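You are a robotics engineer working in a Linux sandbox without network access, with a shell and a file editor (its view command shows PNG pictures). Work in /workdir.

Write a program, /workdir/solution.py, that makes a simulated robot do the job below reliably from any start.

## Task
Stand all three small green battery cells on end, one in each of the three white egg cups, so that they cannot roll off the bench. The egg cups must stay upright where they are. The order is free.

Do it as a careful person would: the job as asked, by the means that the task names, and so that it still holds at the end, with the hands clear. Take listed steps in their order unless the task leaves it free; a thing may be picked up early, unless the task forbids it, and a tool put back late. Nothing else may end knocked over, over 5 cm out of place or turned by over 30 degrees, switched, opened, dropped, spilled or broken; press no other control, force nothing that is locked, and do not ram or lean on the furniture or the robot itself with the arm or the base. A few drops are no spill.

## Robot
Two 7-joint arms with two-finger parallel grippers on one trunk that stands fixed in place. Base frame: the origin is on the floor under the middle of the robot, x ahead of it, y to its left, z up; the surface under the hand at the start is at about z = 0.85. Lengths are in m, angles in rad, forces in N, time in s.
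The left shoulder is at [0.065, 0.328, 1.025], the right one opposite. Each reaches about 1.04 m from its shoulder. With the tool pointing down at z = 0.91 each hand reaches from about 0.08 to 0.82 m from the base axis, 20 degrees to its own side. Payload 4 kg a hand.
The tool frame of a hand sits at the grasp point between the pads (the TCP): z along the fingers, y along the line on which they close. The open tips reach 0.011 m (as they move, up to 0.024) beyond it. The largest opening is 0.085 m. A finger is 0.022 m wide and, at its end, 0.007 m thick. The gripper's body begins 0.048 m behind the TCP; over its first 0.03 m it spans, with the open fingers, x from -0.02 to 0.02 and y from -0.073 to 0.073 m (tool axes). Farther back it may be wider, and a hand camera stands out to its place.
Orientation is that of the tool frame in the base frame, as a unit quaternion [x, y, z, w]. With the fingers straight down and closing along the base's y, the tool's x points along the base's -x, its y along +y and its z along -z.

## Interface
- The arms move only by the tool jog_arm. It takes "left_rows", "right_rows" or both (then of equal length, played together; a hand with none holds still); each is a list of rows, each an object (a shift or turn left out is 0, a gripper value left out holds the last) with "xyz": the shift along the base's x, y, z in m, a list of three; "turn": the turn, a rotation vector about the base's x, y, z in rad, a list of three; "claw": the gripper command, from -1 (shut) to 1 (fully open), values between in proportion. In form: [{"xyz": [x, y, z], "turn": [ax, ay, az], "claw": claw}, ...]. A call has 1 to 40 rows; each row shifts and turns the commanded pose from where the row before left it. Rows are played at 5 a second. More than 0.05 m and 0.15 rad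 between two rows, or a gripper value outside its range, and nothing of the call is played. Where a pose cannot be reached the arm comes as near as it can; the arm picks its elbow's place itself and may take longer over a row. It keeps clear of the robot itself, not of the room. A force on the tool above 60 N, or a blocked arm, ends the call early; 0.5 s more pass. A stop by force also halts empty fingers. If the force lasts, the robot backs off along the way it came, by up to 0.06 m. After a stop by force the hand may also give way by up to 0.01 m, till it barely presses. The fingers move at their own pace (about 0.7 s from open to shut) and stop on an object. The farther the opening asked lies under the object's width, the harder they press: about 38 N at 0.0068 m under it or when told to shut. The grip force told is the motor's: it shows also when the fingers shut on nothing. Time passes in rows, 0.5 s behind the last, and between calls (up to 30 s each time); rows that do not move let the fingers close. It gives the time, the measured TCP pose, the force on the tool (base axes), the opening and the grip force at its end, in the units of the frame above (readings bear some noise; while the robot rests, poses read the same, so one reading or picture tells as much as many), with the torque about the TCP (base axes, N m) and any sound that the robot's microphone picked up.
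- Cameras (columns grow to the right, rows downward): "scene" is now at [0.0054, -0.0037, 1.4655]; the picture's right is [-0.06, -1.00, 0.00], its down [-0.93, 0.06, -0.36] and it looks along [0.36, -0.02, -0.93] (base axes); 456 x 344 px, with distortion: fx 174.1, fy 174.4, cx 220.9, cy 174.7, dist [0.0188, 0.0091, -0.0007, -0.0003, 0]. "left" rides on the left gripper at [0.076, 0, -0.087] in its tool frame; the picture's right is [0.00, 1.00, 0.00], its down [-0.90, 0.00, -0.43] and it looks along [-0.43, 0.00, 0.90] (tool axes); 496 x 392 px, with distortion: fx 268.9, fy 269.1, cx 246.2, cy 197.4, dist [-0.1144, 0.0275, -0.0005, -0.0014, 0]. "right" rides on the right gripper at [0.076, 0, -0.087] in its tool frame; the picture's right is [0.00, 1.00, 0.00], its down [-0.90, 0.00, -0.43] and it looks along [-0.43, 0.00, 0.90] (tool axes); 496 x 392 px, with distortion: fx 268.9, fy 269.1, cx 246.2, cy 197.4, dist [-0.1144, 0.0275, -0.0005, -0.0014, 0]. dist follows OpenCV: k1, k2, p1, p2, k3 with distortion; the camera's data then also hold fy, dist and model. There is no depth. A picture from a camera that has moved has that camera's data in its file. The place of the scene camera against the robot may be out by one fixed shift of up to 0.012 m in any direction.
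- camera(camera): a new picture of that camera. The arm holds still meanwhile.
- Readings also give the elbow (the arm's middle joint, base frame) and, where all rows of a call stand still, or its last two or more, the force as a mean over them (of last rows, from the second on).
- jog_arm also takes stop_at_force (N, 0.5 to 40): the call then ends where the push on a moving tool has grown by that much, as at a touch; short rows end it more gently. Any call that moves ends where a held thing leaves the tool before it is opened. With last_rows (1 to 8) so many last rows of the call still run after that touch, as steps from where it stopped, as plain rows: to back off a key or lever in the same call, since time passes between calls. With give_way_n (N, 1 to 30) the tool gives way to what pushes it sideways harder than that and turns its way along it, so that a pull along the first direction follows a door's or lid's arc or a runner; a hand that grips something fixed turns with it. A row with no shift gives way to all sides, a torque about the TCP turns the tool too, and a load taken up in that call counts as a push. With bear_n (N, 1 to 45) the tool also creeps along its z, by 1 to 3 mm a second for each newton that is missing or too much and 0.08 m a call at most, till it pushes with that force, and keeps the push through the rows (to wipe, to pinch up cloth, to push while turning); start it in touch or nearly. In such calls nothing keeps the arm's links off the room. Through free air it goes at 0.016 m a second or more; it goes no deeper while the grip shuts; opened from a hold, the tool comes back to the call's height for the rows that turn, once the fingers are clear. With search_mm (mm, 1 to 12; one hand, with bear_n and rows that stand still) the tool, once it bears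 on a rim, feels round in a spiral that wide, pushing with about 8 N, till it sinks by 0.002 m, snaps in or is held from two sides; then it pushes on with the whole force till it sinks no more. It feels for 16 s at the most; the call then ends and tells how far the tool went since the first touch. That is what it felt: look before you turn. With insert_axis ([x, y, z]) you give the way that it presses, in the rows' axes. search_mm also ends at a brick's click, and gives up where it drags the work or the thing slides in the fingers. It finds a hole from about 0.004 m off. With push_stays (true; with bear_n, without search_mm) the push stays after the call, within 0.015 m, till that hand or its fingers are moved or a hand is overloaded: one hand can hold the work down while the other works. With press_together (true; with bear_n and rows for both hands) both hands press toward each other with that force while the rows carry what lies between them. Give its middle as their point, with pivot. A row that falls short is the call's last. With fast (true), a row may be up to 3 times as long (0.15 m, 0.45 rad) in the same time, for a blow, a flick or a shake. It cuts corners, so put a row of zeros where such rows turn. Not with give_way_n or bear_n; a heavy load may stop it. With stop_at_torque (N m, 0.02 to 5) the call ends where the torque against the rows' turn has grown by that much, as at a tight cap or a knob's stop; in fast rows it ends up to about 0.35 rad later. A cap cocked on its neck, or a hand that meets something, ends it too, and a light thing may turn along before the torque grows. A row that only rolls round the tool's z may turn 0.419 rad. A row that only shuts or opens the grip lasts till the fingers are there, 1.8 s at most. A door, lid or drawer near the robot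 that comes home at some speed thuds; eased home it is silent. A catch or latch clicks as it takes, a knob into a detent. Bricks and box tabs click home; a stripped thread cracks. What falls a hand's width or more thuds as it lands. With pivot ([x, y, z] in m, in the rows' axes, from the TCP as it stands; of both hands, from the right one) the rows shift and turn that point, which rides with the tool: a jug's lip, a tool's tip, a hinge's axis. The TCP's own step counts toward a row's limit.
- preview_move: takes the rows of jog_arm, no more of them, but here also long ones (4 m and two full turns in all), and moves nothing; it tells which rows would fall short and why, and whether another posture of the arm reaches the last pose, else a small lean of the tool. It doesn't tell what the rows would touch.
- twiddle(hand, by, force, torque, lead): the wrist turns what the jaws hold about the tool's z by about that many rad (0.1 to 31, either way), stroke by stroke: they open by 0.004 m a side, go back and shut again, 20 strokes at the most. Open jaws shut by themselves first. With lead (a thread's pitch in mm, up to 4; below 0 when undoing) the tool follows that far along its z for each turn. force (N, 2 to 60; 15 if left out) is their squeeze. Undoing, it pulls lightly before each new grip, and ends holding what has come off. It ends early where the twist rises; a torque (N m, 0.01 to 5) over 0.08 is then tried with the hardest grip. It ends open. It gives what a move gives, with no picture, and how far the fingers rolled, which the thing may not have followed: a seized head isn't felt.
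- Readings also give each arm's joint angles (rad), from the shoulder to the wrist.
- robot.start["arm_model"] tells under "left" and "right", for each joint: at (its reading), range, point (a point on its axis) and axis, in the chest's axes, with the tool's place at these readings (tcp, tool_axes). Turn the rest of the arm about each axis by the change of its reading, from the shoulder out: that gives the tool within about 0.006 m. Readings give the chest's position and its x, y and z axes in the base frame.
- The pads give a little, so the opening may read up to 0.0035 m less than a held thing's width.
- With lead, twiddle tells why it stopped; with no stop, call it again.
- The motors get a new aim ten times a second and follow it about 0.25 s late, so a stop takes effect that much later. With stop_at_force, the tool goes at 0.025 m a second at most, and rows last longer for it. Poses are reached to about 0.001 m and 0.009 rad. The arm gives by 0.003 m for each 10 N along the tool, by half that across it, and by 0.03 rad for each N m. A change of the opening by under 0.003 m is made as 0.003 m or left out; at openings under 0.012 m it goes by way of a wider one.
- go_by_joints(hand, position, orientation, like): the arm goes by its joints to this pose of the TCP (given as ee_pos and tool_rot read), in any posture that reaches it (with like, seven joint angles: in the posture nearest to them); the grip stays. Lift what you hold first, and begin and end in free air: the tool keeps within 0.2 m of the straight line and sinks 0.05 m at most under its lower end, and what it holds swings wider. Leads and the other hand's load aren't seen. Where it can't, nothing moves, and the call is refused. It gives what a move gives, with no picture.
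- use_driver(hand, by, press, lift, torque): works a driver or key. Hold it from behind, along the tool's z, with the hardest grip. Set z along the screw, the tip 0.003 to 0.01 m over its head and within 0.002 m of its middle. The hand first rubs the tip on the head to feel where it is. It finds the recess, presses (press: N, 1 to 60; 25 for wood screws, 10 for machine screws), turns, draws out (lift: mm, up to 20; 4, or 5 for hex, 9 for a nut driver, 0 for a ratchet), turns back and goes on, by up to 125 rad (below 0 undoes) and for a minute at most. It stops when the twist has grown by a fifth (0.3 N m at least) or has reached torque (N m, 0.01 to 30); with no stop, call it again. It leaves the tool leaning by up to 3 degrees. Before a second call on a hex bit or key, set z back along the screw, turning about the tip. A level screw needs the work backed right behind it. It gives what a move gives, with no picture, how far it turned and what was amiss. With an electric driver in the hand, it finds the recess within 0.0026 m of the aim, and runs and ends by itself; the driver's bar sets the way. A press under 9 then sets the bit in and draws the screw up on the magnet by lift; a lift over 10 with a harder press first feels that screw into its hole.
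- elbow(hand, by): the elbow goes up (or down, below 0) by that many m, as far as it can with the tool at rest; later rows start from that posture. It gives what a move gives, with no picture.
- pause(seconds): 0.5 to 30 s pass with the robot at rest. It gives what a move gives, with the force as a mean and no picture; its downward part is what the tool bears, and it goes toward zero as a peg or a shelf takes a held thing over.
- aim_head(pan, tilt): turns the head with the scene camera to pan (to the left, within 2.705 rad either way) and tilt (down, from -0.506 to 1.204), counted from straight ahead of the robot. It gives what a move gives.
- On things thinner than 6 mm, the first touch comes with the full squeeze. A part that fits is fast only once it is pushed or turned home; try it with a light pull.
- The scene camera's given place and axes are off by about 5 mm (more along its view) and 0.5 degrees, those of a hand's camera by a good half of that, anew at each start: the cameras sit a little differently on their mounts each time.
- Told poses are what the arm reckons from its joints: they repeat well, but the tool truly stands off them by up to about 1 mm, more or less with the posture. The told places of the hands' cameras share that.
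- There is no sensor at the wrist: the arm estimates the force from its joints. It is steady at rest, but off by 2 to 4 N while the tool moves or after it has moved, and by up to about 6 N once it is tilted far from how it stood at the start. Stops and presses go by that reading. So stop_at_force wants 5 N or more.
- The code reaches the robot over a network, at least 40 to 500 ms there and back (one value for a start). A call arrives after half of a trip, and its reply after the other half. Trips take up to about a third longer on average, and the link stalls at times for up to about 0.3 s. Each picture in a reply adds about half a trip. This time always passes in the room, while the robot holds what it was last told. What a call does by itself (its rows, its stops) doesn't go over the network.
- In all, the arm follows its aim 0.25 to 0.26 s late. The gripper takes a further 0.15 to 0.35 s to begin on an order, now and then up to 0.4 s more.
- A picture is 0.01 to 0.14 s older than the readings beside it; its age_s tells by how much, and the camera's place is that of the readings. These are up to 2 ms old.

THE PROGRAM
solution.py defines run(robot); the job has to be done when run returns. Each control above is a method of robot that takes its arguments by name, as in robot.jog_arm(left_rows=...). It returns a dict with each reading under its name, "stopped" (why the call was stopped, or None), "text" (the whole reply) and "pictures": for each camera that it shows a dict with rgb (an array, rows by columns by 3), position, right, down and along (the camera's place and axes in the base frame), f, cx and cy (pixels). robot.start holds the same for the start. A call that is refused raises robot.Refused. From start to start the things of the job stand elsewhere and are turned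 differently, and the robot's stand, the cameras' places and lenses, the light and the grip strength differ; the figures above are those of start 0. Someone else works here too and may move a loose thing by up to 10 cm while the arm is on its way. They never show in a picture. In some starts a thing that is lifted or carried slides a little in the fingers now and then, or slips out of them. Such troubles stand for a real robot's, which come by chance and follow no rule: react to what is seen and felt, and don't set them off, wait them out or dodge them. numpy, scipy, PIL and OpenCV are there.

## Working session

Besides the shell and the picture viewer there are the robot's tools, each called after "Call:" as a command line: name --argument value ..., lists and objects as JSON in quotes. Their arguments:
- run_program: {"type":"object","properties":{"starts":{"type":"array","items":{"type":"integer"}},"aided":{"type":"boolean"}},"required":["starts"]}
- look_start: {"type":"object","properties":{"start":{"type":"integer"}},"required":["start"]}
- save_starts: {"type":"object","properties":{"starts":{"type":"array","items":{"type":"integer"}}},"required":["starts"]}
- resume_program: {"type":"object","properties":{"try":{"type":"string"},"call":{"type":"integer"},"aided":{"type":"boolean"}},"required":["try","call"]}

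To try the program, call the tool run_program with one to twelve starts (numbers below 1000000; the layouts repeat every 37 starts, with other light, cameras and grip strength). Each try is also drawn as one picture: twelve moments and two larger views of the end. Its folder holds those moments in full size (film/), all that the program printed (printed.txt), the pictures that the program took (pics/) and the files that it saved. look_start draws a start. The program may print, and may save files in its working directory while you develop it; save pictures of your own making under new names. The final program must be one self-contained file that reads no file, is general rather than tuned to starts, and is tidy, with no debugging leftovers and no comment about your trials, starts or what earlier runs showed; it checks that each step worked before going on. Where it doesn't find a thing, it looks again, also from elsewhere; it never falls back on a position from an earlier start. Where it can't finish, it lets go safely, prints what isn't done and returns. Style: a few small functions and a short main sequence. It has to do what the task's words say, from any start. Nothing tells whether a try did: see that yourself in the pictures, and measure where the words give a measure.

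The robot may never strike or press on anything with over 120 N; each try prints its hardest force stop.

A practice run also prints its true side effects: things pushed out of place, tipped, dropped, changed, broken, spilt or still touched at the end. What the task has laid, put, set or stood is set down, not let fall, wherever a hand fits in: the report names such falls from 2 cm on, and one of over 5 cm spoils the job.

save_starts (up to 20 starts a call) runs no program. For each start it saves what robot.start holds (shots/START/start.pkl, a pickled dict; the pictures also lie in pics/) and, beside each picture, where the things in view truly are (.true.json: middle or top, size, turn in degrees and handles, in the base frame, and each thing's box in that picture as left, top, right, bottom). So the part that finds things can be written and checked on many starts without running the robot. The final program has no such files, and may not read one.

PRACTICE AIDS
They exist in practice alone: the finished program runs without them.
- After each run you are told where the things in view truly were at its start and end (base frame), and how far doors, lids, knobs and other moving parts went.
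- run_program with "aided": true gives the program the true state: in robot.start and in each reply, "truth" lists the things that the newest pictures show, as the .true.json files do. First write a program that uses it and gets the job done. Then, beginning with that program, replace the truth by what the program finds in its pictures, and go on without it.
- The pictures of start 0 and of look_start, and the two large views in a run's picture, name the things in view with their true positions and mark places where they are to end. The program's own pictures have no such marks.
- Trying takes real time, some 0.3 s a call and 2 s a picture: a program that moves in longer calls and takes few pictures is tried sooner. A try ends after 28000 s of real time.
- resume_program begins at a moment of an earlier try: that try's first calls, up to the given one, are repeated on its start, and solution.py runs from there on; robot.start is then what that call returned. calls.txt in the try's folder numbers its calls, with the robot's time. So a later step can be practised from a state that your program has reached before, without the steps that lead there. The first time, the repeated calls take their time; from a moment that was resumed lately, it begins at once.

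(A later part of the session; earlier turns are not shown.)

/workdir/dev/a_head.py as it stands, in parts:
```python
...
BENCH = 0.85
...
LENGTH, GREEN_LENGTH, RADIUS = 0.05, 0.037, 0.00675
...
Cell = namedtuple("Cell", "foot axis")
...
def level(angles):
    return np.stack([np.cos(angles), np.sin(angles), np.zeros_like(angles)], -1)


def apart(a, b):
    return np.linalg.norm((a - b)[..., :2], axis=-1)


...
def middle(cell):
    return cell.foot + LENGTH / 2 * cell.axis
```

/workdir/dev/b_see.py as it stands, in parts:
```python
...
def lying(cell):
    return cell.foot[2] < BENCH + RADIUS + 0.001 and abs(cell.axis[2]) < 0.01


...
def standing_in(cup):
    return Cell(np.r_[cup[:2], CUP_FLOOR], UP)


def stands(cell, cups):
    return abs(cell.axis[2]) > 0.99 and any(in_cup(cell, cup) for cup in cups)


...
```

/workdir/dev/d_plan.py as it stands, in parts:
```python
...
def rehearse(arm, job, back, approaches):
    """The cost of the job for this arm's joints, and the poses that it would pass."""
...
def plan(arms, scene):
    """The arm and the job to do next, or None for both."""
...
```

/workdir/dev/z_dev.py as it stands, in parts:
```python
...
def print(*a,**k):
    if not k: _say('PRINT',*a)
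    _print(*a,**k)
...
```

```bash
cd /workdir/dev; cat c_arm.py d_plan.py e_act.py
```

```text
def oriented(lean, twist):
    """The fingers-down hand, twisted about the vertical and then leant by a level rotation vector."""
    return turn(lean) @ turn(twist * UP) @ FINGERS_DOWN


def lean_and_twist(rot):
    axis = np.cross(rot[:, 2], UP)
    lean = unit(axis) * np.arctan2(np.linalg.norm(axis), -rot[2, 2])
    rest = turn(-lean) @ rot @ FINGERS_DOWN
    return lean, np.arctan2(rest[1, 0], rest[0, 0])


def line(start, goal, step=0.03, long_way=False):
    """Poses from start to goal, at most step metres and 3.2 times as many radians apart."""
    (lean0, twist0), (lean1, twist1) = lean_and_twist(start[1]), lean_and_twist(goal[1])
    twist = (twist1 - twist0 + np.pi) % (2 * np.pi) - np.pi
    twist -= long_way * np.copysign(2 * np.pi, twist)
    shift, lean = goal[0] - start[0], lean1 - lean0
    count = int(max(np.linalg.norm(shift), (np.linalg.norm(lean) + abs(twist)) / 3.2) / step) + 1
    return [(start[0] + f * shift, oriented(lean0 + f * lean, twist0 + f * twist))
            for f in np.arange(1, count + 1) / count]


def shifted(pose, by):
    return pose[0] + by, pose[1]


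def alike(a, b, distance, angle):
    return np.linalg.norm(a[0] - b[0]) < distance and np.linalg.norm(turn_between(a[1], b[1])) < angle


def as_rows(poses):
    """Rows are played to 0.1 mm, so the poses are rounded to that, lest the errors add up."""
    return [{"xyz": (b[0].round(4) - a[0].round(4)).tolist(), "turn": turn_between(a[1], b[1]).tolist()}
            for a, b in zip(poses, poses[1:])]


def hand_boxes(opening):
    """The +y half of the hand as (low, high) corners in the tool's axes; the finger comes first."""
    y, tip = opening / 2, tip_reach(opening)
    return np.array([[(-0.011, y, tip - 0.038), (0.011, y + 0.009, tip)],
                     [(-0.020, 0, -0.048), (0.020, y + 0.016, tip - 0.037)],
                     [(-0.014, 0, -0.048), (0.014, y + 0.034, tip - 0.043)],
                     [(-0.020, 0, -0.100), (0.020, 0.063 + y / 4, -0.048)],
                     [(-0.057, 0, -0.125), (0.000, 0.025, -0.080)],
                     [(0.0000, 0, -0.125), (0.100, 0.017, -0.085)],
                     [(0.0000, 0, -0.168), (0.072, 0.046, -0.133)],
                     [(-0.042, 0, -0.350), (0.042, 0.042, -0.100)]])


def tip_reach(opening):
    return 0.0247 - 1.5 * opening ** 2


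def corners(boxes):
    half = np.concatenate([boxes[:, ends, range(3)] for ends in itertools.product((0, 1), repeat=3)])
    return np.vstack([half, half * (1, -1, 1)])


def extent(pose, points):
    """The largest x and the least z of points that ride with the tool."""
    placed = pose[0] + points @ pose[1].T
    return np.array([placed[:, 0].max(), placed[:, 2].min()])


class Arm:
    def __init__(self, robot, name, mount):
        self.robot, self.name, self.mount = robot, name, mount
        self.side = 1 if name == "left" else -1
        self.model = {key: np.array(value, float) for key, value in robot.start["arm_model"][name].items()}
        self.chest = np.array(robot.start["chest position"])
        self.note(robot.start)
        self.aim = self.pose

    def note(self, reply):
        self.pose = (np.array(reply[self.name + "_ee_pos"]),
                     Rotation.from_quat(reply[self.name + "_tool_rot"]).as_matrix())
        self.joints = np.array(reply[self.name + "_joint angles"])
        self.opening = reply[self.name + "_opening"]

    def forward(self, joints):
        """The tool's pose and each joint's point and axis."""
        model, rot, shift, points, axes = self.model, np.eye(3), self.chest, [], []
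        for point, axis, angle in zip(model["point"], model["axis"], joints - model["at"]):
            points.append(rot @ point + shift)
            axes.append(rot @ axis)
            rot = rot @ turn(axis * angle)
            shift = points[-1] - rot @ point
        return rot @ model["tcp"] + shift, rot @ model["tool_axes"].T, np.array(points), np.array(axes)

    def strain(self, joints, poses, back):
        """How near the joints come to their limits, and the arm to the furniture; and the last joints."""
        (low, high), worst = self.model["range"].T, 0
        for position, orientation in poses + poses[-1:]:
            tcp, rot, points, axes = self.forward(joints)
            jacobian = np.vstack([np.cross(axes, tcp - points).T, axes.T])
            error = np.r_[position - tcp, turn_between(rot, orientation)]
            joints = joints + jacobian.T @ np.linalg.solve(jacobian @ jacobian.T + 1e-4 * np.eye(6), error)
            spare = min(*(joints - low), *(high - joints), joints[3] - 0.3)
            worst = max(worst, shortfall(spare, 0.3, 9) + shortfall(joints[5] - 0.1, 0.3, 25)
                        + shortfall(back - points[3, 0], 0.1, 20)
                        + shortfall(points[3, 2] - BENCH - 0.1, 0.1, 20)
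                        + shortfall(apart(points[5], self.chest) - 0.1, 0.05, 9))
        return worst, joints

    def route(self, start, joints, goal, back, riders):
        """The easier way round to a goal, with the riders no farther out or down than need be."""
        ends = np.array([extent(start, riders), extent(goal, riders)])
        farthest, lowest = max(back - 0.03, *ends[:, 0]), min(CARRY_HEIGHT - 0.01, *ends[:, 1])
        ways = []
        for long_way in (False, True):
            poses = [start]
            for pose in line(start, goal, 0.044, long_way):
                x, z = extent(pose, riders)
                poses += line(poses[-1], shifted(pose, [min(0, farthest - x), 0, max(0, lowest - z)]), 0.046)
            cost, last = self.strain(joints, poses, back)
            ways.append((cost + 0.02 * len(poses), poses[1:], last))
            if cost < 1:
                break
        return min(ways, key=lambda way: way[0])

    def can_follow(self, poses):
        poses = [self.aim] + poses[::-(len(poses) // 40 + 1)][::-1]
        try:
            return "short" not in self.robot.preview_move(**{self.name + "_rows": as_rows(poses)})["text"]
        except self.robot.Refused:
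            return False

    def way_to(self, goal, back=np.inf, load=()):
        riders = np.vstack([corners(hand_boxes(self.opening)), *load])
        return self.route(self.aim, self.joints, goal, back, riders)[1]

    def follow(self, poses):
        stopped = play({self: poses})
        if stopped:
            raise Setback(stopped)

    def slide(self, by):
        play({self: line(self.aim, shifted(self.aim, by))})

    def lower(self, goal, beyond):
        """Go down to a goal and that far beyond it, or until a touch; tells the height above it."""
        near, end = shifted(goal, 0.01 * UP), shifted(goal, -beyond * UP)
        play({self: line(self.aim, near, 0.005) + line(near, end, 0.002)}, stop_at_force=6)
        return self.pose[0][2] - goal[0][2]

    def grip(self, opening):
        claw = float(np.clip(opening / 0.0427 - 1, -1, 1))
        self.note(self.robot.jog_arm(**{self.name + "_rows": [{"claw": claw}]}))

    def posed(self, position, lean, twist):
        return np.array(position) * (1, self.side, 1), oriented(-lean * LEFT, twist * self.side)

    def straighten(self):
        """At the parking place, take up the posture that leaves all joints room."""
        if abs(self.joints - ELBOW_UP).max() > 0.7:
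            with contextlib.suppress(self.robot.Refused):
                self.note(self.robot.elbow(hand=self.name, by=0.2))
                self.note(self.robot.go_by_joints(hand=self.name, position=self.aim[0].tolist(), like=ELBOW_UP,
                                                  orientation=Rotation.from_matrix(self.aim[1]).as_quat().tolist()))

    def look(self):
        return View(self.robot.camera(camera=self.name)["pictures"][self.name], self.mount)


def play(ways, **options):
    """Move one arm or both through their poses; tells why they stopped early, if they did."""
    robot, count = next(iter(ways)).robot, max(map(len, ways.values()))
    for first in range(0, count, 40):
        parts = {arm: (poses + poses[-1:] * count)[first:min(first + 40, count)] for arm, poses in ways.items()}
        try:
            reply = robot.jog_arm(**{arm.name + "_rows": as_rows([arm.aim] + parts[arm]) for arm in ways}, **options)
        except robot.Refused as refusal:
            return str(refusal)
        for arm in ways:
            arm.note(reply)
            arrived = not reply["stopped"] and alike(arm.pose, parts[arm][-1], 0.003, 0.03)
            arm.aim = parts[arm][-1] if arrived else arm.pose
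        if reply["stopped"]:
            return reply["stopped"]
    return None


def park(arms, back=np.inf):
    if not play({arm: arm.way_to(arm.posed(*PARKED), back) for arm in arms}):
        for arm in arms:
            arm.straighten()
def shortfall(value, enough, at_zero):
    """A cost that sets in below enough and has grown to at_zero where the value is zero."""
    return at_zero * max(0, 1 - value / enough) ** 2


def make_grasp(cost, along, azimuth, tilt, skew=0, camera_up=True):
    """A grip this far along a cell that lies on the x axis with its foot at the origin.

    The hand leans by tilt toward azimuth; skew is an angle that the closing fingers take out.
    """
    azimuth, tilt, skew = np.radians([azimuth, tilt, skew])
    width = LENGTH if abs(np.sin(azimuth)) > 0.5 else 2 * RADIUS
    rot = oriented(tilt * np.cross(UP, level(azimuth)), azimuth + np.pi * (not camera_up))
    depth = RADIUS - 0.0002
    corner = depth / np.tan(2 * tilt) * level(azimuth) - depth * UP
    offset = corner - tip_reach(width) * rot[:, 2] + 0.011 * rot[:, 0] * np.sign(rot[2, 0])
    pose, held = ((along * AHEAD + turn(angle * UP) @ offset, turn(angle * UP) @ rot) for angle in (skew, 0))
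    return Grasp(cost, pose, held, width * 1.1 + 0.009 + 0.03 * abs(skew), width)


def end_grasps(silver=True):
    """Grips on the silver end, or on the foot, with the hand leaning away from the cell."""
    along, azimuth = (LENGTH - 0.009, 0) if silver else (0.009, 180)
    return [make_grasp(abs(tilt - 45) / 20, along, azimuth, tilt) for tilt in (35, 45, 55)]


def moving_grasps(cell):
    if abs(cell.axis[2]) > 0.3:
        return end_grasps(cell.axis[2] > 0)
    sides = itertools.product((0, 180), (15, 30, 45), (0, -18, 18, -35, 35), (True, False))
    ends = itertools.product((90, 270), (30, 45), (0,), (True, False))
    middles = [make_grasp(abs(skew) / 10 + (azimuth % 180) / 45 + (not camera_up) / 2, LENGTH / 2,
                          azimuth, tilt, skew, camera_up)
               for azimuth, tilt, skew, camera_up in (*sides, *ends) if camera_up or tilt < 45]
    return middles + [grasp._replace(cost=2) for grasp in end_grasps(True) + end_grasps(False)]


def hand_poses(cell, grip):
    """The poses in which the hand has this grip on the cell, with its fingers side by side."""
    frame = turn(np.arctan2(cell.axis[1], cell.axis[0]) * UP) @ turn(-np.arcsin(cell.axis[2].clip(-1, 1)) * LEFT)
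    for roll in [0] if lying(cell) else np.arange(24) * np.pi / 12:
        rot = frame @ turn(roll * AHEAD)
        if abs(rot[2] @ grip[1][:, 1]) < 0.2:
            yield cell.foot + rot @ grip[0], rot @ grip[1]


def hover(pose, cell):
    """The pose above this one that has the cell's lower end at the carrying height."""
    return shifted(pose, (CARRY_HEIGHT - cell.foot[2] - min(0, LENGTH * cell.axis[2])) * UP)


def obstacles(scene, but_cell, but_cup=None):
    """Points on all that the hand must miss, each repeated down to the bench."""
    ring = level(np.arange(20) * np.pi / 10)
    tops = [scene.clutter] + [cup + RIM_RADIUS * ring for cup in scene.cups if cup is not but_cup]
    tops += [cell.foot + along * cell.axis + RADIUS * (ring[::4] + UP * lying(cell))
             for cell in scene.cells if cell is not but_cell for along in np.linspace(0, LENGTH, 6)]
    points = np.vstack([np.vstack(tops) - drop * UP for drop in np.arange(0, 0.07, 0.012)])
    return points[points[:, 2] > BENCH + 0.002]


def crowding(scene, pose, opening, points):
    """The cost of the hand being near the furniture, the bench or an obstacle, or where it failed before."""
    boxes = hand_boxes(opening)
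    x, z = extent(pose, corners(boxes[1:]))
    cost = shortfall(scene.back - x, 0.02, 4) + shortfall(scene.back - x + 0.015, 0.015, 40)
    cost += shortfall(z - BENCH, 0.012, 40) + 5 * sum(alike(pose, other, 0.03, 0.3) for other in scene.failed)
    if cost < TOO_COSTLY:
        local = (points[apart(points, pose[0]) < 0.2] - pose[0]) @ pose[1]
        local[:, 1] = abs(local[:, 1])
        outside = np.maximum(boxes[:, :1] - local, local - boxes[:, 1:])
        gaps = np.linalg.norm(np.maximum(outside, 0), axis=2) + np.minimum(outside.max(2), 0)
        cost += shortfall(gaps[0].min(initial=1), 0.008, 10) + shortfall(gaps[1:].min(initial=1), 0.014, 16)
    return cost


def picks(scene, cell, grasps):
    points, scene = obstacles(scene, cell), scene._replace(back=max(scene.back, middle(cell)[0] + 0.01))
    for grasp in grasps:
        for pose in hand_poses(cell, grasp.pose):
            cost = grasp.cost + crowding(scene, pose, grasp.opening, points)
            if cost < TOO_COSTLY:
                yield cost, grasp, pose


def standing_jobs(scene, cell):
    """All ways to stand this cell in a cup that holds no other."""
    rank = sum(other.foot[1] < cell.foot[1] for other in scene.cells if other is not cell
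               and not stands(other, scene.cups))
    cups = [cup for cup in sorted(scene.cups, key=lambda cup: cup[1])
            if not any(in_cup(other, cup) for other in scene.cells)]
    for cost, grasp, pick in picks(scene, cell, end_grasps()):
        for k, cup in enumerate(cups):
            points, target = obstacles(scene, cell, cup), standing_in(cup)
            for place in hand_poses(target, grasp.held):
                more = abs(k - rank) + crowding(scene, place, grasp.opening, points)
                yield Job(cost + more, cell, grasp, pick, target, place)


def roomy_places(scene, cell):
    """Ways for this cell to lie elsewhere, clear of other things and easy to upend."""
    points, grasp, tighter = obstacles(scene, cell), end_grasps()[1], scene._replace(back=scene.back - 0.01)
    spots = grid(np.arange(scene.front + 0.045, scene.back, 0.02), np.arange(-0.24, 0.25, 0.03), BENCH + RADIUS)
    for spot in spots.reshape(-1, 3):
        room = shortfall(apart(points, spot).min() - 0.025, 0.025, 20) + shortfall(spot[0] - scene.front, 0.13, 12)
        for axis in level(np.radians(np.arange(80, 281, 20))) if room < 6 else ():
            target = Cell(spot - LENGTH / 2 * axis, axis)
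            cost = room + abs(axis[1]) + 6 * apart(spot, middle(cell))
            cost += crowding(tighter, next(hand_poses(target, grasp.held)), grasp.opening + 0.01, points)
            if cost < 10:
                yield cost, target


def moving_jobs(scene, cell):
    """All ways to lay this cell down somewhere better."""
    points, places = obstacles(scene, cell), list(roomy_places(scene, cell))
    for cost, grasp, pick in sorted(picks(scene, cell, moving_grasps(cell)), key=lambda way: way[0])[:12]:
        for more, target in places:
            place = next(hand_poses(target, grasp.held))
            more += MOVING_COST + crowding(scene, place, grasp.opening, points)
            yield Job(cost + more, cell, grasp, pick, target, place)


def load(pose, cell):
    """The ends of a held cell in the tool's axes."""
    return (cell.foot + np.outer([0, LENGTH], cell.axis) - pose[0]) @ pose[1]


def rehearse(arm, job, back, approaches):
    """The cost of the job for this arm's joints, and the poses that it would pass."""
    hand = corners(hand_boxes(job.grasp.opening))
    above, over = hover(job.pick, job.cell), hover(job.place, job.target)
    if (arm, id(job.pick)) not in approaches:
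        approaches[arm, id(job.pick)] = arm.route(arm.aim, arm.joints, above, back, hand)
    cost, poses, joints = approaches[arm, id(job.pick)]
    if cost > TOO_COSTLY:
        return NO_WAY
    dip, descent = line(above, job.pick) + line(job.pick, above), line(over, job.place)
    dip_cost, joints = arm.strain(joints, dip, back)
    carry_cost, carry, joints = arm.route(above, joints, over, back, np.vstack([hand, load(job.pick, job.cell)]))
    cost += job.cost + dip_cost + carry_cost + arm.strain(joints, descent, back)[0]
    return cost, arm, job, poses + dip + carry + descent


def rehearsals(arms, jobs, back):
    """The jobs that suit an arm, roughly the cheapest first, as (cost, arm, job, poses)."""
    waiting = sorted((job for job in jobs if job.cost < TOO_COSTLY), key=lambda job: -job.cost)[-500:]
    ways, approaches = [], {}
    while waiting or ways:
        if ways and (not waiting or ways[-1][0] < waiting[-1].cost + 3):
            yield ways.pop()
        else:
            job = waiting.pop()
            ways += [rehearse(arm, job, back, approaches) for arm in arms]
            ways = sorted((way for way in ways if way[0] < TOO_COSTLY), key=lambda way: -way[0])


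def best_standing(arms, scene, cell):
    for cost, arm, job, poses in itertools.islice(rehearsals(arms, standing_jobs(scene, cell), scene.back), 25):
        if arm.can_follow(poses):
            return cost, arm, job
    return NO_WAY


def best_moving(arms, scene, cell):
    """A move after which the cell can be stood up, at the cost of both."""
    tried = []
    for cost, arm, job, poses in itertools.islice(rehearsals(arms, moving_jobs(scene, cell), scene.back), 60):
        if all(apart(job.target.foot, way[2].target.foot) > 0.05 for way in tried) and arm.can_follow(poses):
            later = scene._replace(cells=[job.target if other is cell else other for other in scene.cells])
            tried.append((cost + best_standing(arms, later, job.target)[0], arm, job))
            if tried[-1][0] < cost + MOVING_COST or len(tried) > 3:
                break
    return min(tried, key=lambda way: way[0], default=NO_WAY)


def plan(arms, scene):
    """The arm and the job to do next, or None for both."""
    loose = [cell for cell in scene.cells if not stands(cell, scene.cups)]
    ways = [NO_WAY] + [best_standing(arms, scene, cell) for cell in loose if lying(cell)]
    if min(way[0] for way in ways) > MOVING_COST + 3:
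        ways += [best_moving(arms, scene, cell) for cell in loose]
    return min(ways, key=lambda way: way[0])[1:]

def take_views(arms, shift):
    views = []
    for position, lean, twist in VIEWPOINTS:
        play({arm: arm.way_to(arm.posed(np.add(position, shift), lean, twist)) for arm in arms})
        views += [arm.look() for arm in arms]
    park(arms)
    return views


def survey(arms, mounts):
    """What is on the bench; looks again from elsewhere while something is missing.

    The bench is taken to be free of tall things as far back as cups and cells are seen on it.
    """
    taken = []
    for shift in VIEWPOINT_SHIFTS:
        taken += take_views(arms, shift)
        views = [View(view.picture, view.mount) for view in taken]
        mounts[:] = 0
        cups = find_cups(views, mounts)
        cells, front = find_cells(views, cups), find_front(views)
        if len(cups) == len(cells) == COUNT:
            break
    back = max([front] + [point[0] + 0.01 for point in cups + [middle(cell) for cell in cells]])
    return Scene(cups, cells, find_clutter(views, cups, cells, front), front, back, [])


def carried_along(pose, before, after):
    """The pose that is to the cell after what this one is to the cell before."""
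    rot = turn(np.cross(before.axis, after.axis))
    return after.foot + rot @ (pose[0] - before.foot), rot @ pose[1]


def holds(arm, grasp):
    return grasp.width - 0.004 < arm.opening < grasp.opening - 0.005


def in_hand(pose, ends):
    foot, top = pose[0] + ends @ pose[1].T
    return Cell(foot, unit(top - foot))


def look_again(arm, expected):
    """A lying cell as a look from close by shows it."""
    cell, score = fit_cell([arm.look()], expected, 0.004 * LEVEL, 0.15 * LEVEL)
    if score < 0.22 or apart(middle(cell), middle(expected)) > 0.012 or cell.axis @ expected.axis < 0.96:
        raise Setback("the cell is no longer where it was")
    return cell


def pick_up(arm, job, back):
    """Grip the cell; gives its ends in the tool's axes."""
    arm.grip(job.grasp.opening)
    arm.follow(arm.way_to(hover(job.pick, job.cell), back))
    cell = look_again(arm, job.cell) if lying(job.cell) else job.cell
    pick = carried_along(job.pick, job.cell, cell)
    arm.follow(line(arm.aim, hover(pick, cell)))
    if arm.lower(pick, 0) > 0.003:
        raise Setback("the hand met something on its way down", pick)
    arm.grip(0)
    if not holds(arm, job.grasp):
        raise Setback("the fingers did not close on the cell", pick)
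    return load(arm.pose, cell)


def aim_at_cup(arm, job, ends):
    """The pose that stands the held cell on the cup's floor, after a look at both."""
    view, ends = arm.look(), ends * (1, 0, 1)
    out = sticks_out(view, in_hand(arm.pose, ends))
    if not -0.006 < out < 0.012:
        raise Setback("the cell doesn't sit right in the fingers", job.place)
    rim, score = fit_rim(view, job.target.foot)
    if score < 0.25 or score > 0.6 and apart(rim, job.target.foot) > 0.008:
        raise Setback("the cup is no longer where it was", job.place)
    return carried_along(job.place, in_hand(job.place, ends + out * unit(ends[0] - ends[1])), job.target)


def deliver(arm, job, ends, back):
    """Take the gripped cell to its target and lower it until it touches."""
    arm.follow(line(arm.aim, hover(arm.aim, job.cell), 0.006))
    arm.follow(arm.way_to(hover(job.place, job.target), back, ends))
    if not holds(arm, job.grasp):
        raise Setback("the cell slipped out of the fingers")
    if lying(job.target):
        arrived = arm.lower(job.place, 0) < 0.012
    else:
        place = aim_at_cup(arm, job, ends)
        arm.follow(line(arm.aim, hover(place, job.target)))
        arrived = -0.006 < arm.lower(place, 0.009) < 0.009
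    if not arrived:
        raise Setback("the cell did not touch down at the height of its target", job.place)


def put_back(arm, job, pick, ends, back):
    """Lower a cell that can't be delivered onto the place that it came from."""
    arm.slide(max(0, CARRY_HEIGHT - extent(arm.aim, ends)[1]) * UP)
    play({arm: arm.way_to(hover(pick, job.cell), back, ends)})
    if holds(arm, job.grasp):
        arm.lower(shifted(arm.aim, (pick[0][2] - arm.aim[0][2]) * UP), 0)


def let_go(arm, job, back):
    """Open the fingers, rise until the whole hand is above the things on the bench, and park."""
    arm.grip(job.grasp.opening)
    arm.slide(max(0, CARRY_HEIGHT + 0.005 - extent(arm.aim, corners(hand_boxes(arm.opening)))[1]) * UP)
    park([arm], back)
    arm.grip(1)


def move_cell(arm, job, back):
    ends, pick = pick_up(arm, job, back), arm.aim
    try:
        deliver(arm, job, ends, back)
    except Setback:
        if holds(arm, job.grasp):
            put_back(arm, job, pick, ends, back)
        raise


def do_next_job(arms, scene):
    arm, job = plan(arms, scene)
    if job is None:
        raise Setback("no free way to a cell and a cup was found")
    try:
        move_cell(arm, job, scene.back)
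    finally:
        let_go(arm, job, scene.back)


def empty_cups(scene):
    return COUNT - sum(any(stands(cell, [cup]) for cell in scene.cells) for cup in scene.cups)


def run(robot):
    mounts = np.zeros((2, 6))
    arms = [Arm(robot, name, mount) for name, mount in zip(("left", "right"), mounts)]
    for arm in arms:
        arm.slide((PARKED[0][0] - arm.aim[0][0]) * AHEAD)
    park(arms)
    scene, setbacks = survey(arms, mounts), 0
    for _ in range(ROUNDS):
        if not empty_cups(scene) or setbacks == MOST_SETBACKS:
            break
        try:
            do_next_job(arms, scene)
        except Setback as setback:
            print("Trying again:", setback.args[0])
            scene.failed.extend(setback.args[1:])
            setbacks += 1
        scene = survey(arms, mounts)._replace(back=scene.back, failed=scene.failed)
    missing = empty_cups(scene)
    print(f"Not done: {missing} of the cups hold no standing cell." if missing else "All cells stand in their cups.")
```

```bash
cd /workdir/dev; cat z_dev.py y_exp.py t_plan.py show.sh calls.py; ls ../runs | tail -30; ls cache | head -50
```

```text
import pickle, time, traceback
np.set_printoptions(precision=3, suppress=True, linewidth=200)
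_LOG=[]; _TXT=open('dev.txt','w'); _T=[0]
def _say(*a): print('[%d %.0f]'%(_N[0],_T[0]),*a,file=_TXT,flush=True)
_N=[0]
class _Spy:
    def __init__(s,r): s._r=r; s.start=r.start; s.Refused=r.Refused
    def __getattr__(s,n):
        def f(**k):
            try: r=getattr(s._r,n)(**k)
            except s.Refused as e: _say('REFUSED',n,e); raise
            _N[0]+=1; _T[0]=r.get('time_s',_T[0])
            _LOG.append((n,k,{a:b for a,b in r.items() if a!='text'}))
            if n=='preview_move' and 'short' in r['text']: _say('preview',r['text'][:260].replace('\n',' '))
            if r.get('stopped') and 'as much as was asked' not in r['stopped']: _say('stopped',r['stopped'][:110])
            if 'sound' in r['text']: _say('SOUND',[l for l in r['text'].split('\n') if 'sound' in l])
            return r
        return f
def _wrap(name,fmt,cls=None):
    g=getattr(cls,name) if cls else globals()[name]
    def f(*a,**k):
        r=g(*a,**k); _LOG.append(('fn',name,r if name in('survey','sticks_out','pick_up','aim_at_cup') else r[1] if name=='plan' else None,a[1].copy() if name=='survey' else None))
        t=fmt(r,*a)
        if t: _say(name,t)
        return r
    setattr(cls,name,f) if cls else globals().__setitem__(name,f)
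_az=lambda v:int(np.degrees(np.arctan2(v[1],v[0]))%360)
_c=lambda c:'%s@%d/%d'%(','.join('%.0f'%v for v in middle(c)*1000),_az(c.axis),np.degrees(np.arcsin(np.clip(c.axis[2],-1,1))))
def _true():
    T={}
    for l in [l for l in _LOG if l[0]=='camera'][-8:]:
        for t in l[2].get('truth',[]):
            if 'cell' in t['name']: T[tuple(t['centre'])]=t
    return T
def _ct(c):
    T=_true()
    if not T: return _c(c)
    k=min(T,key=lambda k:np.linalg.norm(k-middle(c))); e=np.linalg.norm(k-middle(c))*1000
    return _c(c)+'(e%.0f t%d)'%(e,T[k]['tilt'])
_wrap('survey',lambda r,arms,m,*a:' '.join(_ct(c) for c in r.cells)+('' if len(r.cups)==3 else ' CUPS %d'%len(r.cups))+('' if len(r.cells)==3 else ' TRUE %s'%[(k,t['tilt']) for k,t in _true().items()]))
_wrap('plan',lambda r,*a:r[1] and '%s cost %.1f %s open %.3f cell %s tilt %d az %d -> %s az %d'%(r[0].name,r[1].cost,'move' if lying(r[1].target) else 'UP',r[1].grasp.opening,_c(r[1].cell),round(np.degrees(np.arccos(-r[1].pick[1][2,2]))),_az(-r[1].pick[1][:,2]),_c(r[1].target),_az(-r[1].place[1][:,2])) or 'NONE')
_wrap('pick_up',lambda r,arm,job,b:'ends %s opening %.4f'%((r*1000).round().astype(int).ravel(),arm.opening))
_wrap('sticks_out',lambda r,*a:'%.1f'%(r*1000))
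_wrap('aim_at_cup',lambda r,arm,job,e:'shift %s opening %.4f'%((r[0]-job.place[0])*1000,arm.opening))
_wrap('lower',lambda r,arm,*a:'%.1f mm'%(r*1000),Arm)
_print=print
def print(*a,**k):
    if not k: _say('PRINT',*a)
    _print(*a,**k)
_run=run
def run(robot):
    t=time.time()
    try: _run(_Spy(robot))
    except Exception: _say(traceback.format_exc()); print('CRASH')
    _say('end real %.0f'%(time.time()-t)); pickle.dump([tuple(tuple(x) if hasattr(x,'_fields') and False else x for x in l) for l in _LOG if l[0]!='fn'],open('log.pkl','wb'))
_deliver=deliver; _K=[0]; _R=np.random.default_rng()
MODES=['tilt','drop','carry']
def deliver(arm, job, ends, back):
    if lying(job.target) or _K[0]>=len(MODES): return _deliver(arm,job,ends,back)
    mode=MODES[_K[0]]; _K[0]+=1; _say('EXPERIMENT',mode)
    arm.follow(line(arm.aim, hover(arm.aim, job.cell)))
    way=arm.way_to(hover(job.place, job.target), back, ends)
    if mode=='carry':
        arm.follow(way[:_R.integers(1,len(way))]); arm.grip(job.grasp.opening); return
    arm.follow(way)
    place=aim_at_cup(arm,job,ends)
    if mode=='drop':
        arm.follow(line(arm.aim,shifted(hover(place,job.target),_R.normal(size=3)*0.004*LEVEL))); arm.grip(job.grasp.opening); return
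    r=turn(0.35*level(_R.uniform(0,6.28))); m=middle(job.target)-0.01*UP
    place=(m+r@(place[0]-m),r@place[1])
    arm.follow(line(arm.aim,hover(place,job.target))); arm.lower(shifted(place,0.005*UP),0)
import sys,time; sys.path.insert(0,'/workdir/dev')
from data import *
exec(''.join(open(f).read() for f in ('a_head.py','b_see.py','c_arm.py','d_plan.py')))
np.set_printoptions(precision=2, suppress=True, linewidth=190)
class Rob:
    Refused=ValueError
    def preview_move(s,**k): return dict(text='ok')
def scene_of(s):
    T=json.load(open(f'/workdir/shots/{s}/pics/000_scene.true.json'))['things']
    lid=[t for t in T if t['name'] in('churn lid',)][0]['centre']; d=np.array([lid[0]-.547,lid[1]-.01,0])
    cups,cells=truth(s); cups=[np.r_[c,RIM] for c in cups]; cells=[Cell(np.r_[c[:2],BENCH+RADIUS]-.025*level(a),level(a)) for c,a in cells]
    ring=level(np.arange(40)*np.pi/20)
    cl=[d+[.3,-.21,.88]+.019*ring]+[d+[.31,.356+.07*k,.858]+.034*ring for k in range(3)]
    cl+=[d+grid(np.array([.465]),np.arange(-.075,.095,.005),.875)[0],d+grid(np.array([.43]),np.arange(-.55,-.26,.005),.885)[0]]
    return Scene(cups,cells,np.vstack(cl),.23+d[0],max(p[0] for p in cups+[middle(c) for c in cells])+.01),d
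def parked(s):
    r=Rob(); r.start=pickle.load(open(f'/workdir/shots/{s}/start.pkl','rb')); arms=[]
    for n in ('left','right'):
        a=Arm(r,n,np.zeros(6)); a.aim=(np.array([.28,.55*a.side,1.12]),oriented(np.zeros(3),1.25*np.pi*a.side))
        a.joints=a.strain(np.array([-.78,0.01,0,1.57,0,1.57,0]),[a.aim]*5,9)[1]; arms.append(a)
    return arms
if __name__=='__main__':
  for s in map(int,sys.argv[1:]):
    sc,d=scene_of(s); arms=parked(s); out=[]; t=time.time()
    for k in range(9):
        loose=[c for c in sc.cells if not stands(c,sc.cups)]
        if not loose: break
        arm,job=plan(arms,sc)
        if job is None: out.append('FAIL'); break
        cost=rehearse(arm,job,sc.back,{})[0]
        az=lambda p:int(np.degrees(np.arctan2(-p[1][1,2],-p[1][0,2]))%360); tl=lambda p:round(np.degrees(np.arccos(-p[1][2,2])))
        out.append('%s%s %.0f/%.0f %d@%d>%d%s'%(arm.name[0],'U' if job.grasp.upends else 'm' if job.grasp.width<.02 else 'E',job.cost,cost,tl(job.pick),az(job.pick),az(job.place),'' if job.grasp.opening<.03 or job.grasp.width>.02 else 'sk'))
        sc=sc._replace(cells=[job.target if c is job.cell else c for c in sc.cells])
    print(s,'back %.2f'%(sc.back-d[0]),' | '.join(out),'%.0fs'%(time.time()-t),flush=True)
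for r in "$@"; do echo == $r; grep -v 'preview\|aim_at_cup\|sticks_out\|pick_up\|PRINT.*stopped' /workdir/runs/$r/dev.txt | sed 's/^\[\([0-9]*\) [0-9]*\]/\1/; s/; the commanded.*//; s/Trying again: //; s/ open 0\.0/ o/; s/ cost / /; s/ cell / /' | awk '/ lower /{printf " [%s]",$3; next}{printf "\n%s",$0}' | cut -c1-190; echo; done
import sys,pickle,numpy as np
from scipy.spatial.transform import Rotation as R
np.set_printoptions(precision=4,suppress=True,linewidth=200)
run,hand,a,b=sys.argv[1:5]
L=pickle.load(open(f'/workdir/runs/{run}/log.pkl','rb'))
for i in range(int(a)-1,int(b)):
    n,k,r=L[i]
    if hand+'_ee_pos' not in r: print(i+1,n); continue
    rows=k.get(hand+'_rows',[])
    s=np.sum([x.get('xyz',[0,0,0]) for x in rows],0) if rows else ''
    print(i+1,n,len(rows),s,'->',np.array(r[hand+'_ee_pos']),'F',np.round(r[hand+'_force'],1),'T',np.round(r[hand+'_wrist_torque'],2),'o',r[hand+'_opening'],r[hand+'_finger_force'],'j',np.round(r[hand+'_joint angles'],1),(r.get('stopped') or '')[:20])
005_start21
005_start22
005_start24
005_start3
005_start4
005_start5
005_start8
005_start9
006_start0
006_start9
007_start1
007_start12
007_start15
007_start17
007_start2
007_start23
007_start5
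007_start7
008_start11
008_start13
008_start14
008_start3
008_start4
008_start8
009_start11
009_start13
009_start17
009_start2
009_start23
009_start8
006_start0.pkl
006_start9.pkl
007_start1.pkl
007_start12.pkl
007_start15.pkl
007_start17.pkl
007_start2.pkl
007_start23.pkl
007_start5.pkl
007_start7.pkl
008_start11.pkl
008_start13.pkl
008_start14.pkl
008_start3.pkl
008_start4.pkl
008_start8.pkl
```

View /workdir/start0/pics/000_scene.png

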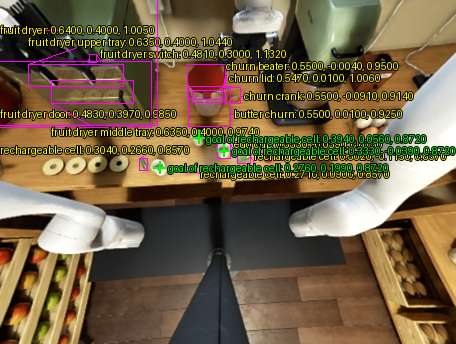

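```bash
cd /workdir/dev; cat data.py mkcache.py t_see.py; ls ../shots | tr '\n' ' '; bash show.sh 009_start8 009_start23
```

```text
import pickle,glob,json,numpy as np
def truth(s):
    T=json.load(open(f'/workdir/shots/{s%37}/pics/000_scene.true.json'))['things']
    cups=[np.array(t['top'][:2]) for t in T if t['name']=='egg cup' and 'top' in t]
    cells=[(np.array(t['centre']),np.radians(t['yaw']-90)) for t in T if 'cell' in t['name']]
    return cups,cells
def surveys():
    for f in sorted(glob.glob('/workdir/runs/005_start*/log.pkl'),key=lambda f:int(f.split('start')[1].split('/')[0])):
        s=int(f.split('start')[1].split('/')[0]); L=pickle.load(open(f,'rb'))
        yield s,[l[1:4] for l in L if l[0]=='pic']
from acc import *
import os
# cache: for each run, surveys (pictures, mounts, cups, truth) and pick/hover pictures
for run in sys.argv[1:]:
    if os.path.exists(f'cache/{run}.pkl'): continue
    L=pickle.load(open(f'/workdir/runs/{run}/log.pkl','rb')); S=[]; H=[]
    for s in surveys_of(run):
        V,M=views_of(s); cups=find_cups(V,M)
        tc={}; 
        for _,_,r in s:
            for t in cells_of(r): tc[tuple(t['centre'])]=t
        S.append(dict(i=s[0][0],pics=[(h,r['pictures'][h]) for _,h,r in s],M=M.copy(),cups=cups,tcups=np.unique([c for _,_,r in s for c in cups_of(r)],axis=0),tcells=list(tc.values())))
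    for _,i,h in (events(run) if run<"008" else ()):
        s=[s for s in S if s['i']<i][-1]
        H.append(dict(i=i,h=h,M=s['M'],cups=s['cups'],tcups=s['tcups'],pick=(pose_of(L[i][2],h),L[i+1][2]['pictures'][h],cells_of(L[i+1][2])),hover=(pose_of(L[i+3][2],h),L[i+4][2]['pictures'][h],cells_of(L[i+4][2]))))
    pickle.dump((S,H),open(f'cache/{run}.pkl','wb'))
from acc import *
def true_axis(t): 
    return level(np.radians(t['yaw']-90))
for f in sys.argv[1:]:
    S,H=pickle.load(open(f,'rb'))
    for s in S:
        V=[View(p,s['M'][int(h=='right')]) for h,p in s['pics']]; o=[]
        for cup in s['cups']:
            seen=[v for v in V if v.shows(cup)]; g=np.mean([green_within(v,cup) for v in seen])
            t=[t for t in s['tcells'] if apart(np.array(t['centre']),cup)<0.024 and t['centre'][2]>CUP_FLOOR]
            if t:
                feet,axes=np.array(list(postures_in(cup))).transpose(1,0,2); sc=np.mean([body_score(v,feet,axes,RIM-0.01) for v in seen],0); up=abs(axes[:,2])>.99
                b=sc.argmax(); o.append('C g%.2f up%.2f lean%.2f t%d/%d e%.0f'%(g,sc[up].max(),sc[~up].max(),t[0]['tilt'],np.degrees(np.arcsin(axes[b,2])),1000*np.linalg.norm(middle(Cell(feet[b],axes[b]))-t[0]['centre'])))
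            elif g>0.07: o.append('empty g%.2f'%g)
        for t in s['tcells']:
            p=np.array(t['centre'])
            if min(apart(p,c) for c in s['cups'])>0.024 or p[2]<CUP_FLOOR:
                seen=[v for v in V if v.shows(p)]
                a=fit_unknown_cell(seen,np.r_[p[:2],BENCH+RADIUS],LEVEL); b=fit_unknown_cell(seen,p,ANYWHERE)
                o.append('L %.2f%+.2f'%(a[1],b[1]-a[1])+(' z%.3f t%d'%(p[2],t['tilt']) if p[2]>0.858 else ''))
        print(f[10:-4],s['i'],' | '.join(o))
0 1 10 11 12 13 14 15 16 17 18 19 2 20 21 22 23 24 25 26 3 4 5 6 7 8 9 == 009_start8

16 survey 470,334,857@65/0(e1 t0) 402,-70,857@343/0(e2 t0) 383,-122,857@102/0(e1 t0)
22 plan left 11.4 move o33 383,-122,857@102/0 tilt 15 az 84 -> 431,-180,857@180/0 az 180 [0.5]
29 stopped stopped in row 8 (left hand): the held thing left the tool
46 survey 471,334,857@65/0(e1 t0) 402,-70,857@343/0(e2 t0) 381,-122,857@85/0(e1 t0)
53 plan right 10.5 move o33 381,-122,857@85/0 tilt 15 az 103 -> 431,-180,857@180/0 az 180 [0.3]
63 PRINT the fingers did not close on the cell
76 survey 471,334,857@65/0(e1 t0) 402,-70,857@343/0(e2 t0) 378,-202,857@87/0(e1 t0)
83 plan right 8.7 move o24 402,-70,857@343/0 tilt 15 az 163 -> 431,-60,857@260/0 az 80 [0.1] [1.3]
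109 survey 470,333,857@65/0(e1 t0) 431,-62,857@260/0(e3 t0) 378,-202,857@86/0(e2 t0)
111 plan right 0.2 UP o24 431,-62,857@260/0 tilt 45 az 260 -> 512,-19,897@0/90 az 164 [-0.1]
119 stopped stopped in row 12 (right hand): the held thing left the tool
138 survey 470,334,857@66/0(e1 t0) 508,-88,857@303/0(e2 t0) 378,-202,857@86/0(e2 t0)
143 plan left 11.9 move o64 378,-202,857@86/0 tilt 45 az 176 -> 451,-180,857@119/0 az 209 [-0.3] [2.1]
169 survey 470,333,857@65/0(e1 t0) 508,-88,857@303/0(e2 t0) 452,-179,857@118/0(e2 t0)
170 plan right 0.0 UP o24 452,-179,857@118/0 tilt 45 az 118 -> 467,-362,897@0/90 az 135 [-0.1] [1.1]
198 survey 466,-363,897@0/90(e2 t90) 470,334,857@65/0(e1 t0) 508,-88,857@303/0(e2 t0)
200 plan left 13.9 move o42 470,334,857@65/0 tilt 15 az 210 -> 431,180,857@260/0 az 80 [-0.8] [5.7]
228 survey 466,-362,897@0/90(e2 t90) 508,-88,857@303/0(e3 t0) 431,178,857@260/0(e3 t0)
229 plan left 0.0 UP o24 431,178,857@260/0 tilt 45 az 260 -> 498,234,897@0/90 az 210 [-0.3] [3.3]
257 survey 465,-363,897@0/90(e2 t90) 501,236,897@0/90(e1 t90) 509,-88,857@303/0(e2 t0)
257 plan NONE
257 PRINT no free way to a and a cup was found
270 survey 465,-362,897@0/90(e2 t90) 501,236,897@0/90(e1 t90) 508,-89,857@303/0(e3 t0)
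270 plan NONE
270 PRINT no free way to a and a cup was found
283 survey 465,-362,897@0/90(e2 t90) 501,236,897@0/90(e1 t90) 508,-89,857@303/0(e3 t0)
285 plan left 38.1 move o64 508,-89,857@303/0 tilt 45 az 213 -> 431,-120,857@180/0 az 89 [0.1] [0.6]
313 survey 465,-362,897@0/90(e2 t90) 501,235,897@0/90(e1 t90) 431,-123,857@179/0(e2 t0)
314 plan left 0.0 UP o24 431,-123,857@179/0 tilt 45 az 179 -> 513,-19,897@0/90 az 180 [0.3]
321 stopped stopped in row 8 (left hand): the held thing left the tool
340 survey 466,-363,897@0/90(e2 t90) 501,236,897@0/90(e1 t90) 424,-126,857@180/0(e2 t0)
341 plan left 0.0 UP o24 424,-126,857@180/0 tilt 45 az 180 -> 512,-19,897@0/90 az 180 [0.2] [3.2]
371 survey 466,-362,897@0/90(e2 t90) 501,236,897@0/90(e1 t90) 513,-20,897@0/90(e2 t90)
371 PRINT All cells stand in their cups.
371 end real 774

== 009_start23

16 survey 470,257,857@242/0(e1 t0) 339,33,857@271/0(e2 t0) 346,-142,857@211/0(e3 t0)
18 plan right 0.8 UP o24 339,33,857@271/0 tilt 35 az 271 -> 450,-20,897@0/90 az 164 [0.3]
25 stopped stopped in row 12 (right hand): the held thing left the tool
42 survey 470,256,857@243/0(e0 t0) 337,-22,857@273/0(e2 t45) 346,-142,857@211/0(e3 t0)
43 plan left 1.4 UP o24 346,-142,857@211/0 tilt 35 az 211 -> 344,-72,897@0/90 az 75 [0.3] [3.0]
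73 survey 342,-75,897@0/90(e3 t90) 470,257,857@242/0(e1 t0) 337,-22,857@272/0(e2 t45)
77 plan left 10.4 move o24 337,-22,857@272/0 tilt 15 az 92 -> 363,0,857@100/0 az 280 [-0.2] [1.5]
105 survey 342,-75,897@0/90(e2 t90) 470,257,857@243/0(e1 t0) 362,3,857@99/0(e2 t45)
106 plan right 0.5 UP o24 362,3,857@99/0 tilt 35 az 99 -> 450,-21,897@0/90 az 164 [-0.2]
113 stopped stopped in row 12 (right hand): the held thing left the tool
130 survey 342,-75,897@0/90(e2 t90) 470,257,857@243/0(e1 t0) 346,41,857@140/0(e2 t45)
131 plan right 0.5 UP o24 346,41,857@140/0 tilt 35 az 140 -> 450,-21,897@0/90 az 164 [-0.0] [1.8]
161 survey 342,-75,897@0/90(e2 t90) 450,-22,897@0/90(e2 t90) 470,257,857@243/0(e1 t0)
163 plan right 35.9 move o42 470,257,857@243/0 tilt 45 az 208 -> 443,240,857@160/0 az 160 [0.1] [0.4]
191 survey 342,-76,897@0/90(e3 t90) 449,-22,897@0/90(e2 t90) 443,242,857@160/0(e2 t0)
192 plan right 0.0 UP o24 443,242,857@160/0 tilt 45 az 160 -> 394,161,897@0/90 az 164 [-0.2] [2.1]
220 survey 342,-76,897@0/90(e3 t90) 450,-22,897@0/90(e2 t90) 394,161,897@0/90(e1 t90)
220 PRINT All cells stand in their cups.
220 end real 467
```

```bash
cd /workdir/dev; export OMP_NUM_THREADS=1
python - <<'P'
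import re
s=open('t_plan.py').read()
s=s.replace("max(p[0] for p in cups+[middle(c) for c in cells])+.01),d","max(p[0] for p in cups+[middle(c) for c in cells])+.01,[]),d")
s=s.replace("'U' if job.grasp.upends else","'U' if not lying(job.target) else")
open('t_plan.py','w').write(s)
P
cat > t_rand.py <<'P'
from t_plan import *
def case(k):
    R=np.random.default_rng(k); s=k%27; sc,d=scene_of(s)
    while True:
        p=np.array([sc.front+R.uniform(.015,.21),R.uniform(-.3,.3)+d[1]/2,BENCH+RADIUS]); a=level(R.uniform(0,2*np.pi))
        c=Cell(p-.025*a,a); pts=c.foot+np.outer(np.linspace(0,LENGTH,6),a)
        if min(apart(pts,u).min() for u in sc.cups)>.024 and min(apart(sc.clutter,q).min() for q in pts)>.008 and apart(p,d+[.3,-.21,0])>.04 and pts[:,0].min()>sc.front: break
    o=R.permutation(3)
    return s,sc._replace(cells=[standing_in(sc.cups[i]) for i in o[:2]]+[c]),c
def solve(s,sc):
    arms=parked(s); out=[]
    for k in range(4):
        if all(stands(c,sc.cups) for c in sc.cells): return out
        arm,job=plan(arms,sc)
        if job is None: return out+['FAIL']
        out.append((job,rehearse(arm,job,sc.back,{})[0]))
        sc=sc._replace(cells=[job.target if c is job.cell else c for c in sc.cells])
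    return out+['FAIL']
if __name__=='__main__':
    ks=range(*map(int,sys.argv[1].split(':'))) if ':' in sys.argv[1] else map(int,sys.argv[1].split(','))
    for k in ks:
        s,sc,c=case(k); t=time.time(); out=solve(s,sc); m=middle(c)
        print(k,'x-f %.0f back-x %.0f y %.0f az %d cup %.0f'%((m[0]-sc.front)*1e3,(sc.back-m[0])*1e3,m[1]*1e3,np.degrees(np.arctan2(c.axis[1],c.axis[0]))%360,1e3*min(apart(m,u) for u in sc.cups)),
              ' '.join(o if o=='FAIL' else '%.0f/%.0f'%(o[0].cost,o[1]) for o in out),'%.0fs'%(time.time()-t),flush=True)
P
(timeout 560 python t_rand.py 0:150 > r0.txt 2>&1 &) ; timeout 560 python t_rand.py 150:300 > r1.txt 2>&1; sleep 5; wc -l r0.txt r1.txt; cat r0.txt r1.txt | grep -c FAIL; cat r0.txt r1.txt | grep FAIL | sort -k5 -n | head -70
```

```text
  149 r0.txt
  150 r1.txt
  299 total
30
260 x-f 197 back-x -47 y 90 az 252 cup 121 FAIL 0s
4 x-f 199 back-x -32 y 7 az 351 cup 56 FAIL 0s
9 x-f 185 back-x -27 y -128 az 217 cup 47 FAIL 0s
31 x-f 191 back-x -24 y -259 az 242 cup 204 FAIL 5s
138 x-f 198 back-x -22 y 193 az 213 cup 60 FAIL 0s
205 x-f 192 back-x -22 y -213 az 296 cup 56 FAIL 0s
223 x-f 188 back-x -21 y -79 az 243 cup 69 FAIL 0s
110 x-f 196 back-x -13 y -18 az 256 cup 53 FAIL 0s
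100 x-f 178 back-x -11 y 58 az 103 cup 71 FAIL 0s
106 x-f 207 back-x -11 y -326 az 44 cup 219 FAIL 7s
10 x-f 201 back-x -9 y -225 az 298 cup 66 FAIL 0s
14 x-f 177 back-x -7 y -133 az 252 cup 114 FAIL 0s
174 x-f 195 back-x -7 y 199 az 332 cup 55 FAIL 0s
64 x-f 199 back-x -7 y -36 az 23 cup 72 FAIL 0s
118 x-f 196 back-x -4 y 213 az 99 cup 115 FAIL 0s
183 x-f 201 back-x -3 y 192 az 247 cup 87 FAIL 0s
249 x-f 200 back-x -2 y 265 az 337 cup 53 FAIL 0s
215 x-f 193 back-x 4 y -322 az 358 cup 64 FAIL 1s
74 x-f 189 back-x 18 y -13 az 243 cup 71 FAIL 0s
84 x-f 158 back-x 18 y 215 az 269 cup 51 FAIL 0s
107 x-f 174 back-x 23 y -212 az 79 cup 52 FAIL 0s
97 x-f 146 back-x 24 y -91 az 187 cup 46 FAIL 0s
8 x-f 169 back-x 25 y 197 az 140 cup 39 FAIL 0s
56 x-f 157 back-x 26 y -315 az 353 cup 59 FAIL 5s
219 x-f 149 back-x 27 y -149 az 292 cup 40 FAIL 0s
46 x-f 136 back-x 31 y 260 az 30 cup 45 FAIL 4s
234 x-f 171 back-x 32 y -29 az 101 cup 60 FAIL 0s
252 x-f 125 back-x 33 y 14 az 290 cup 55 FAIL 0s
95 x-f 121 back-x 49 y 198 az 81 cup 48 FAIL 0s
169 x-f 108 back-x 59 y 132 az 165 cup 37 FAIL 0s
```

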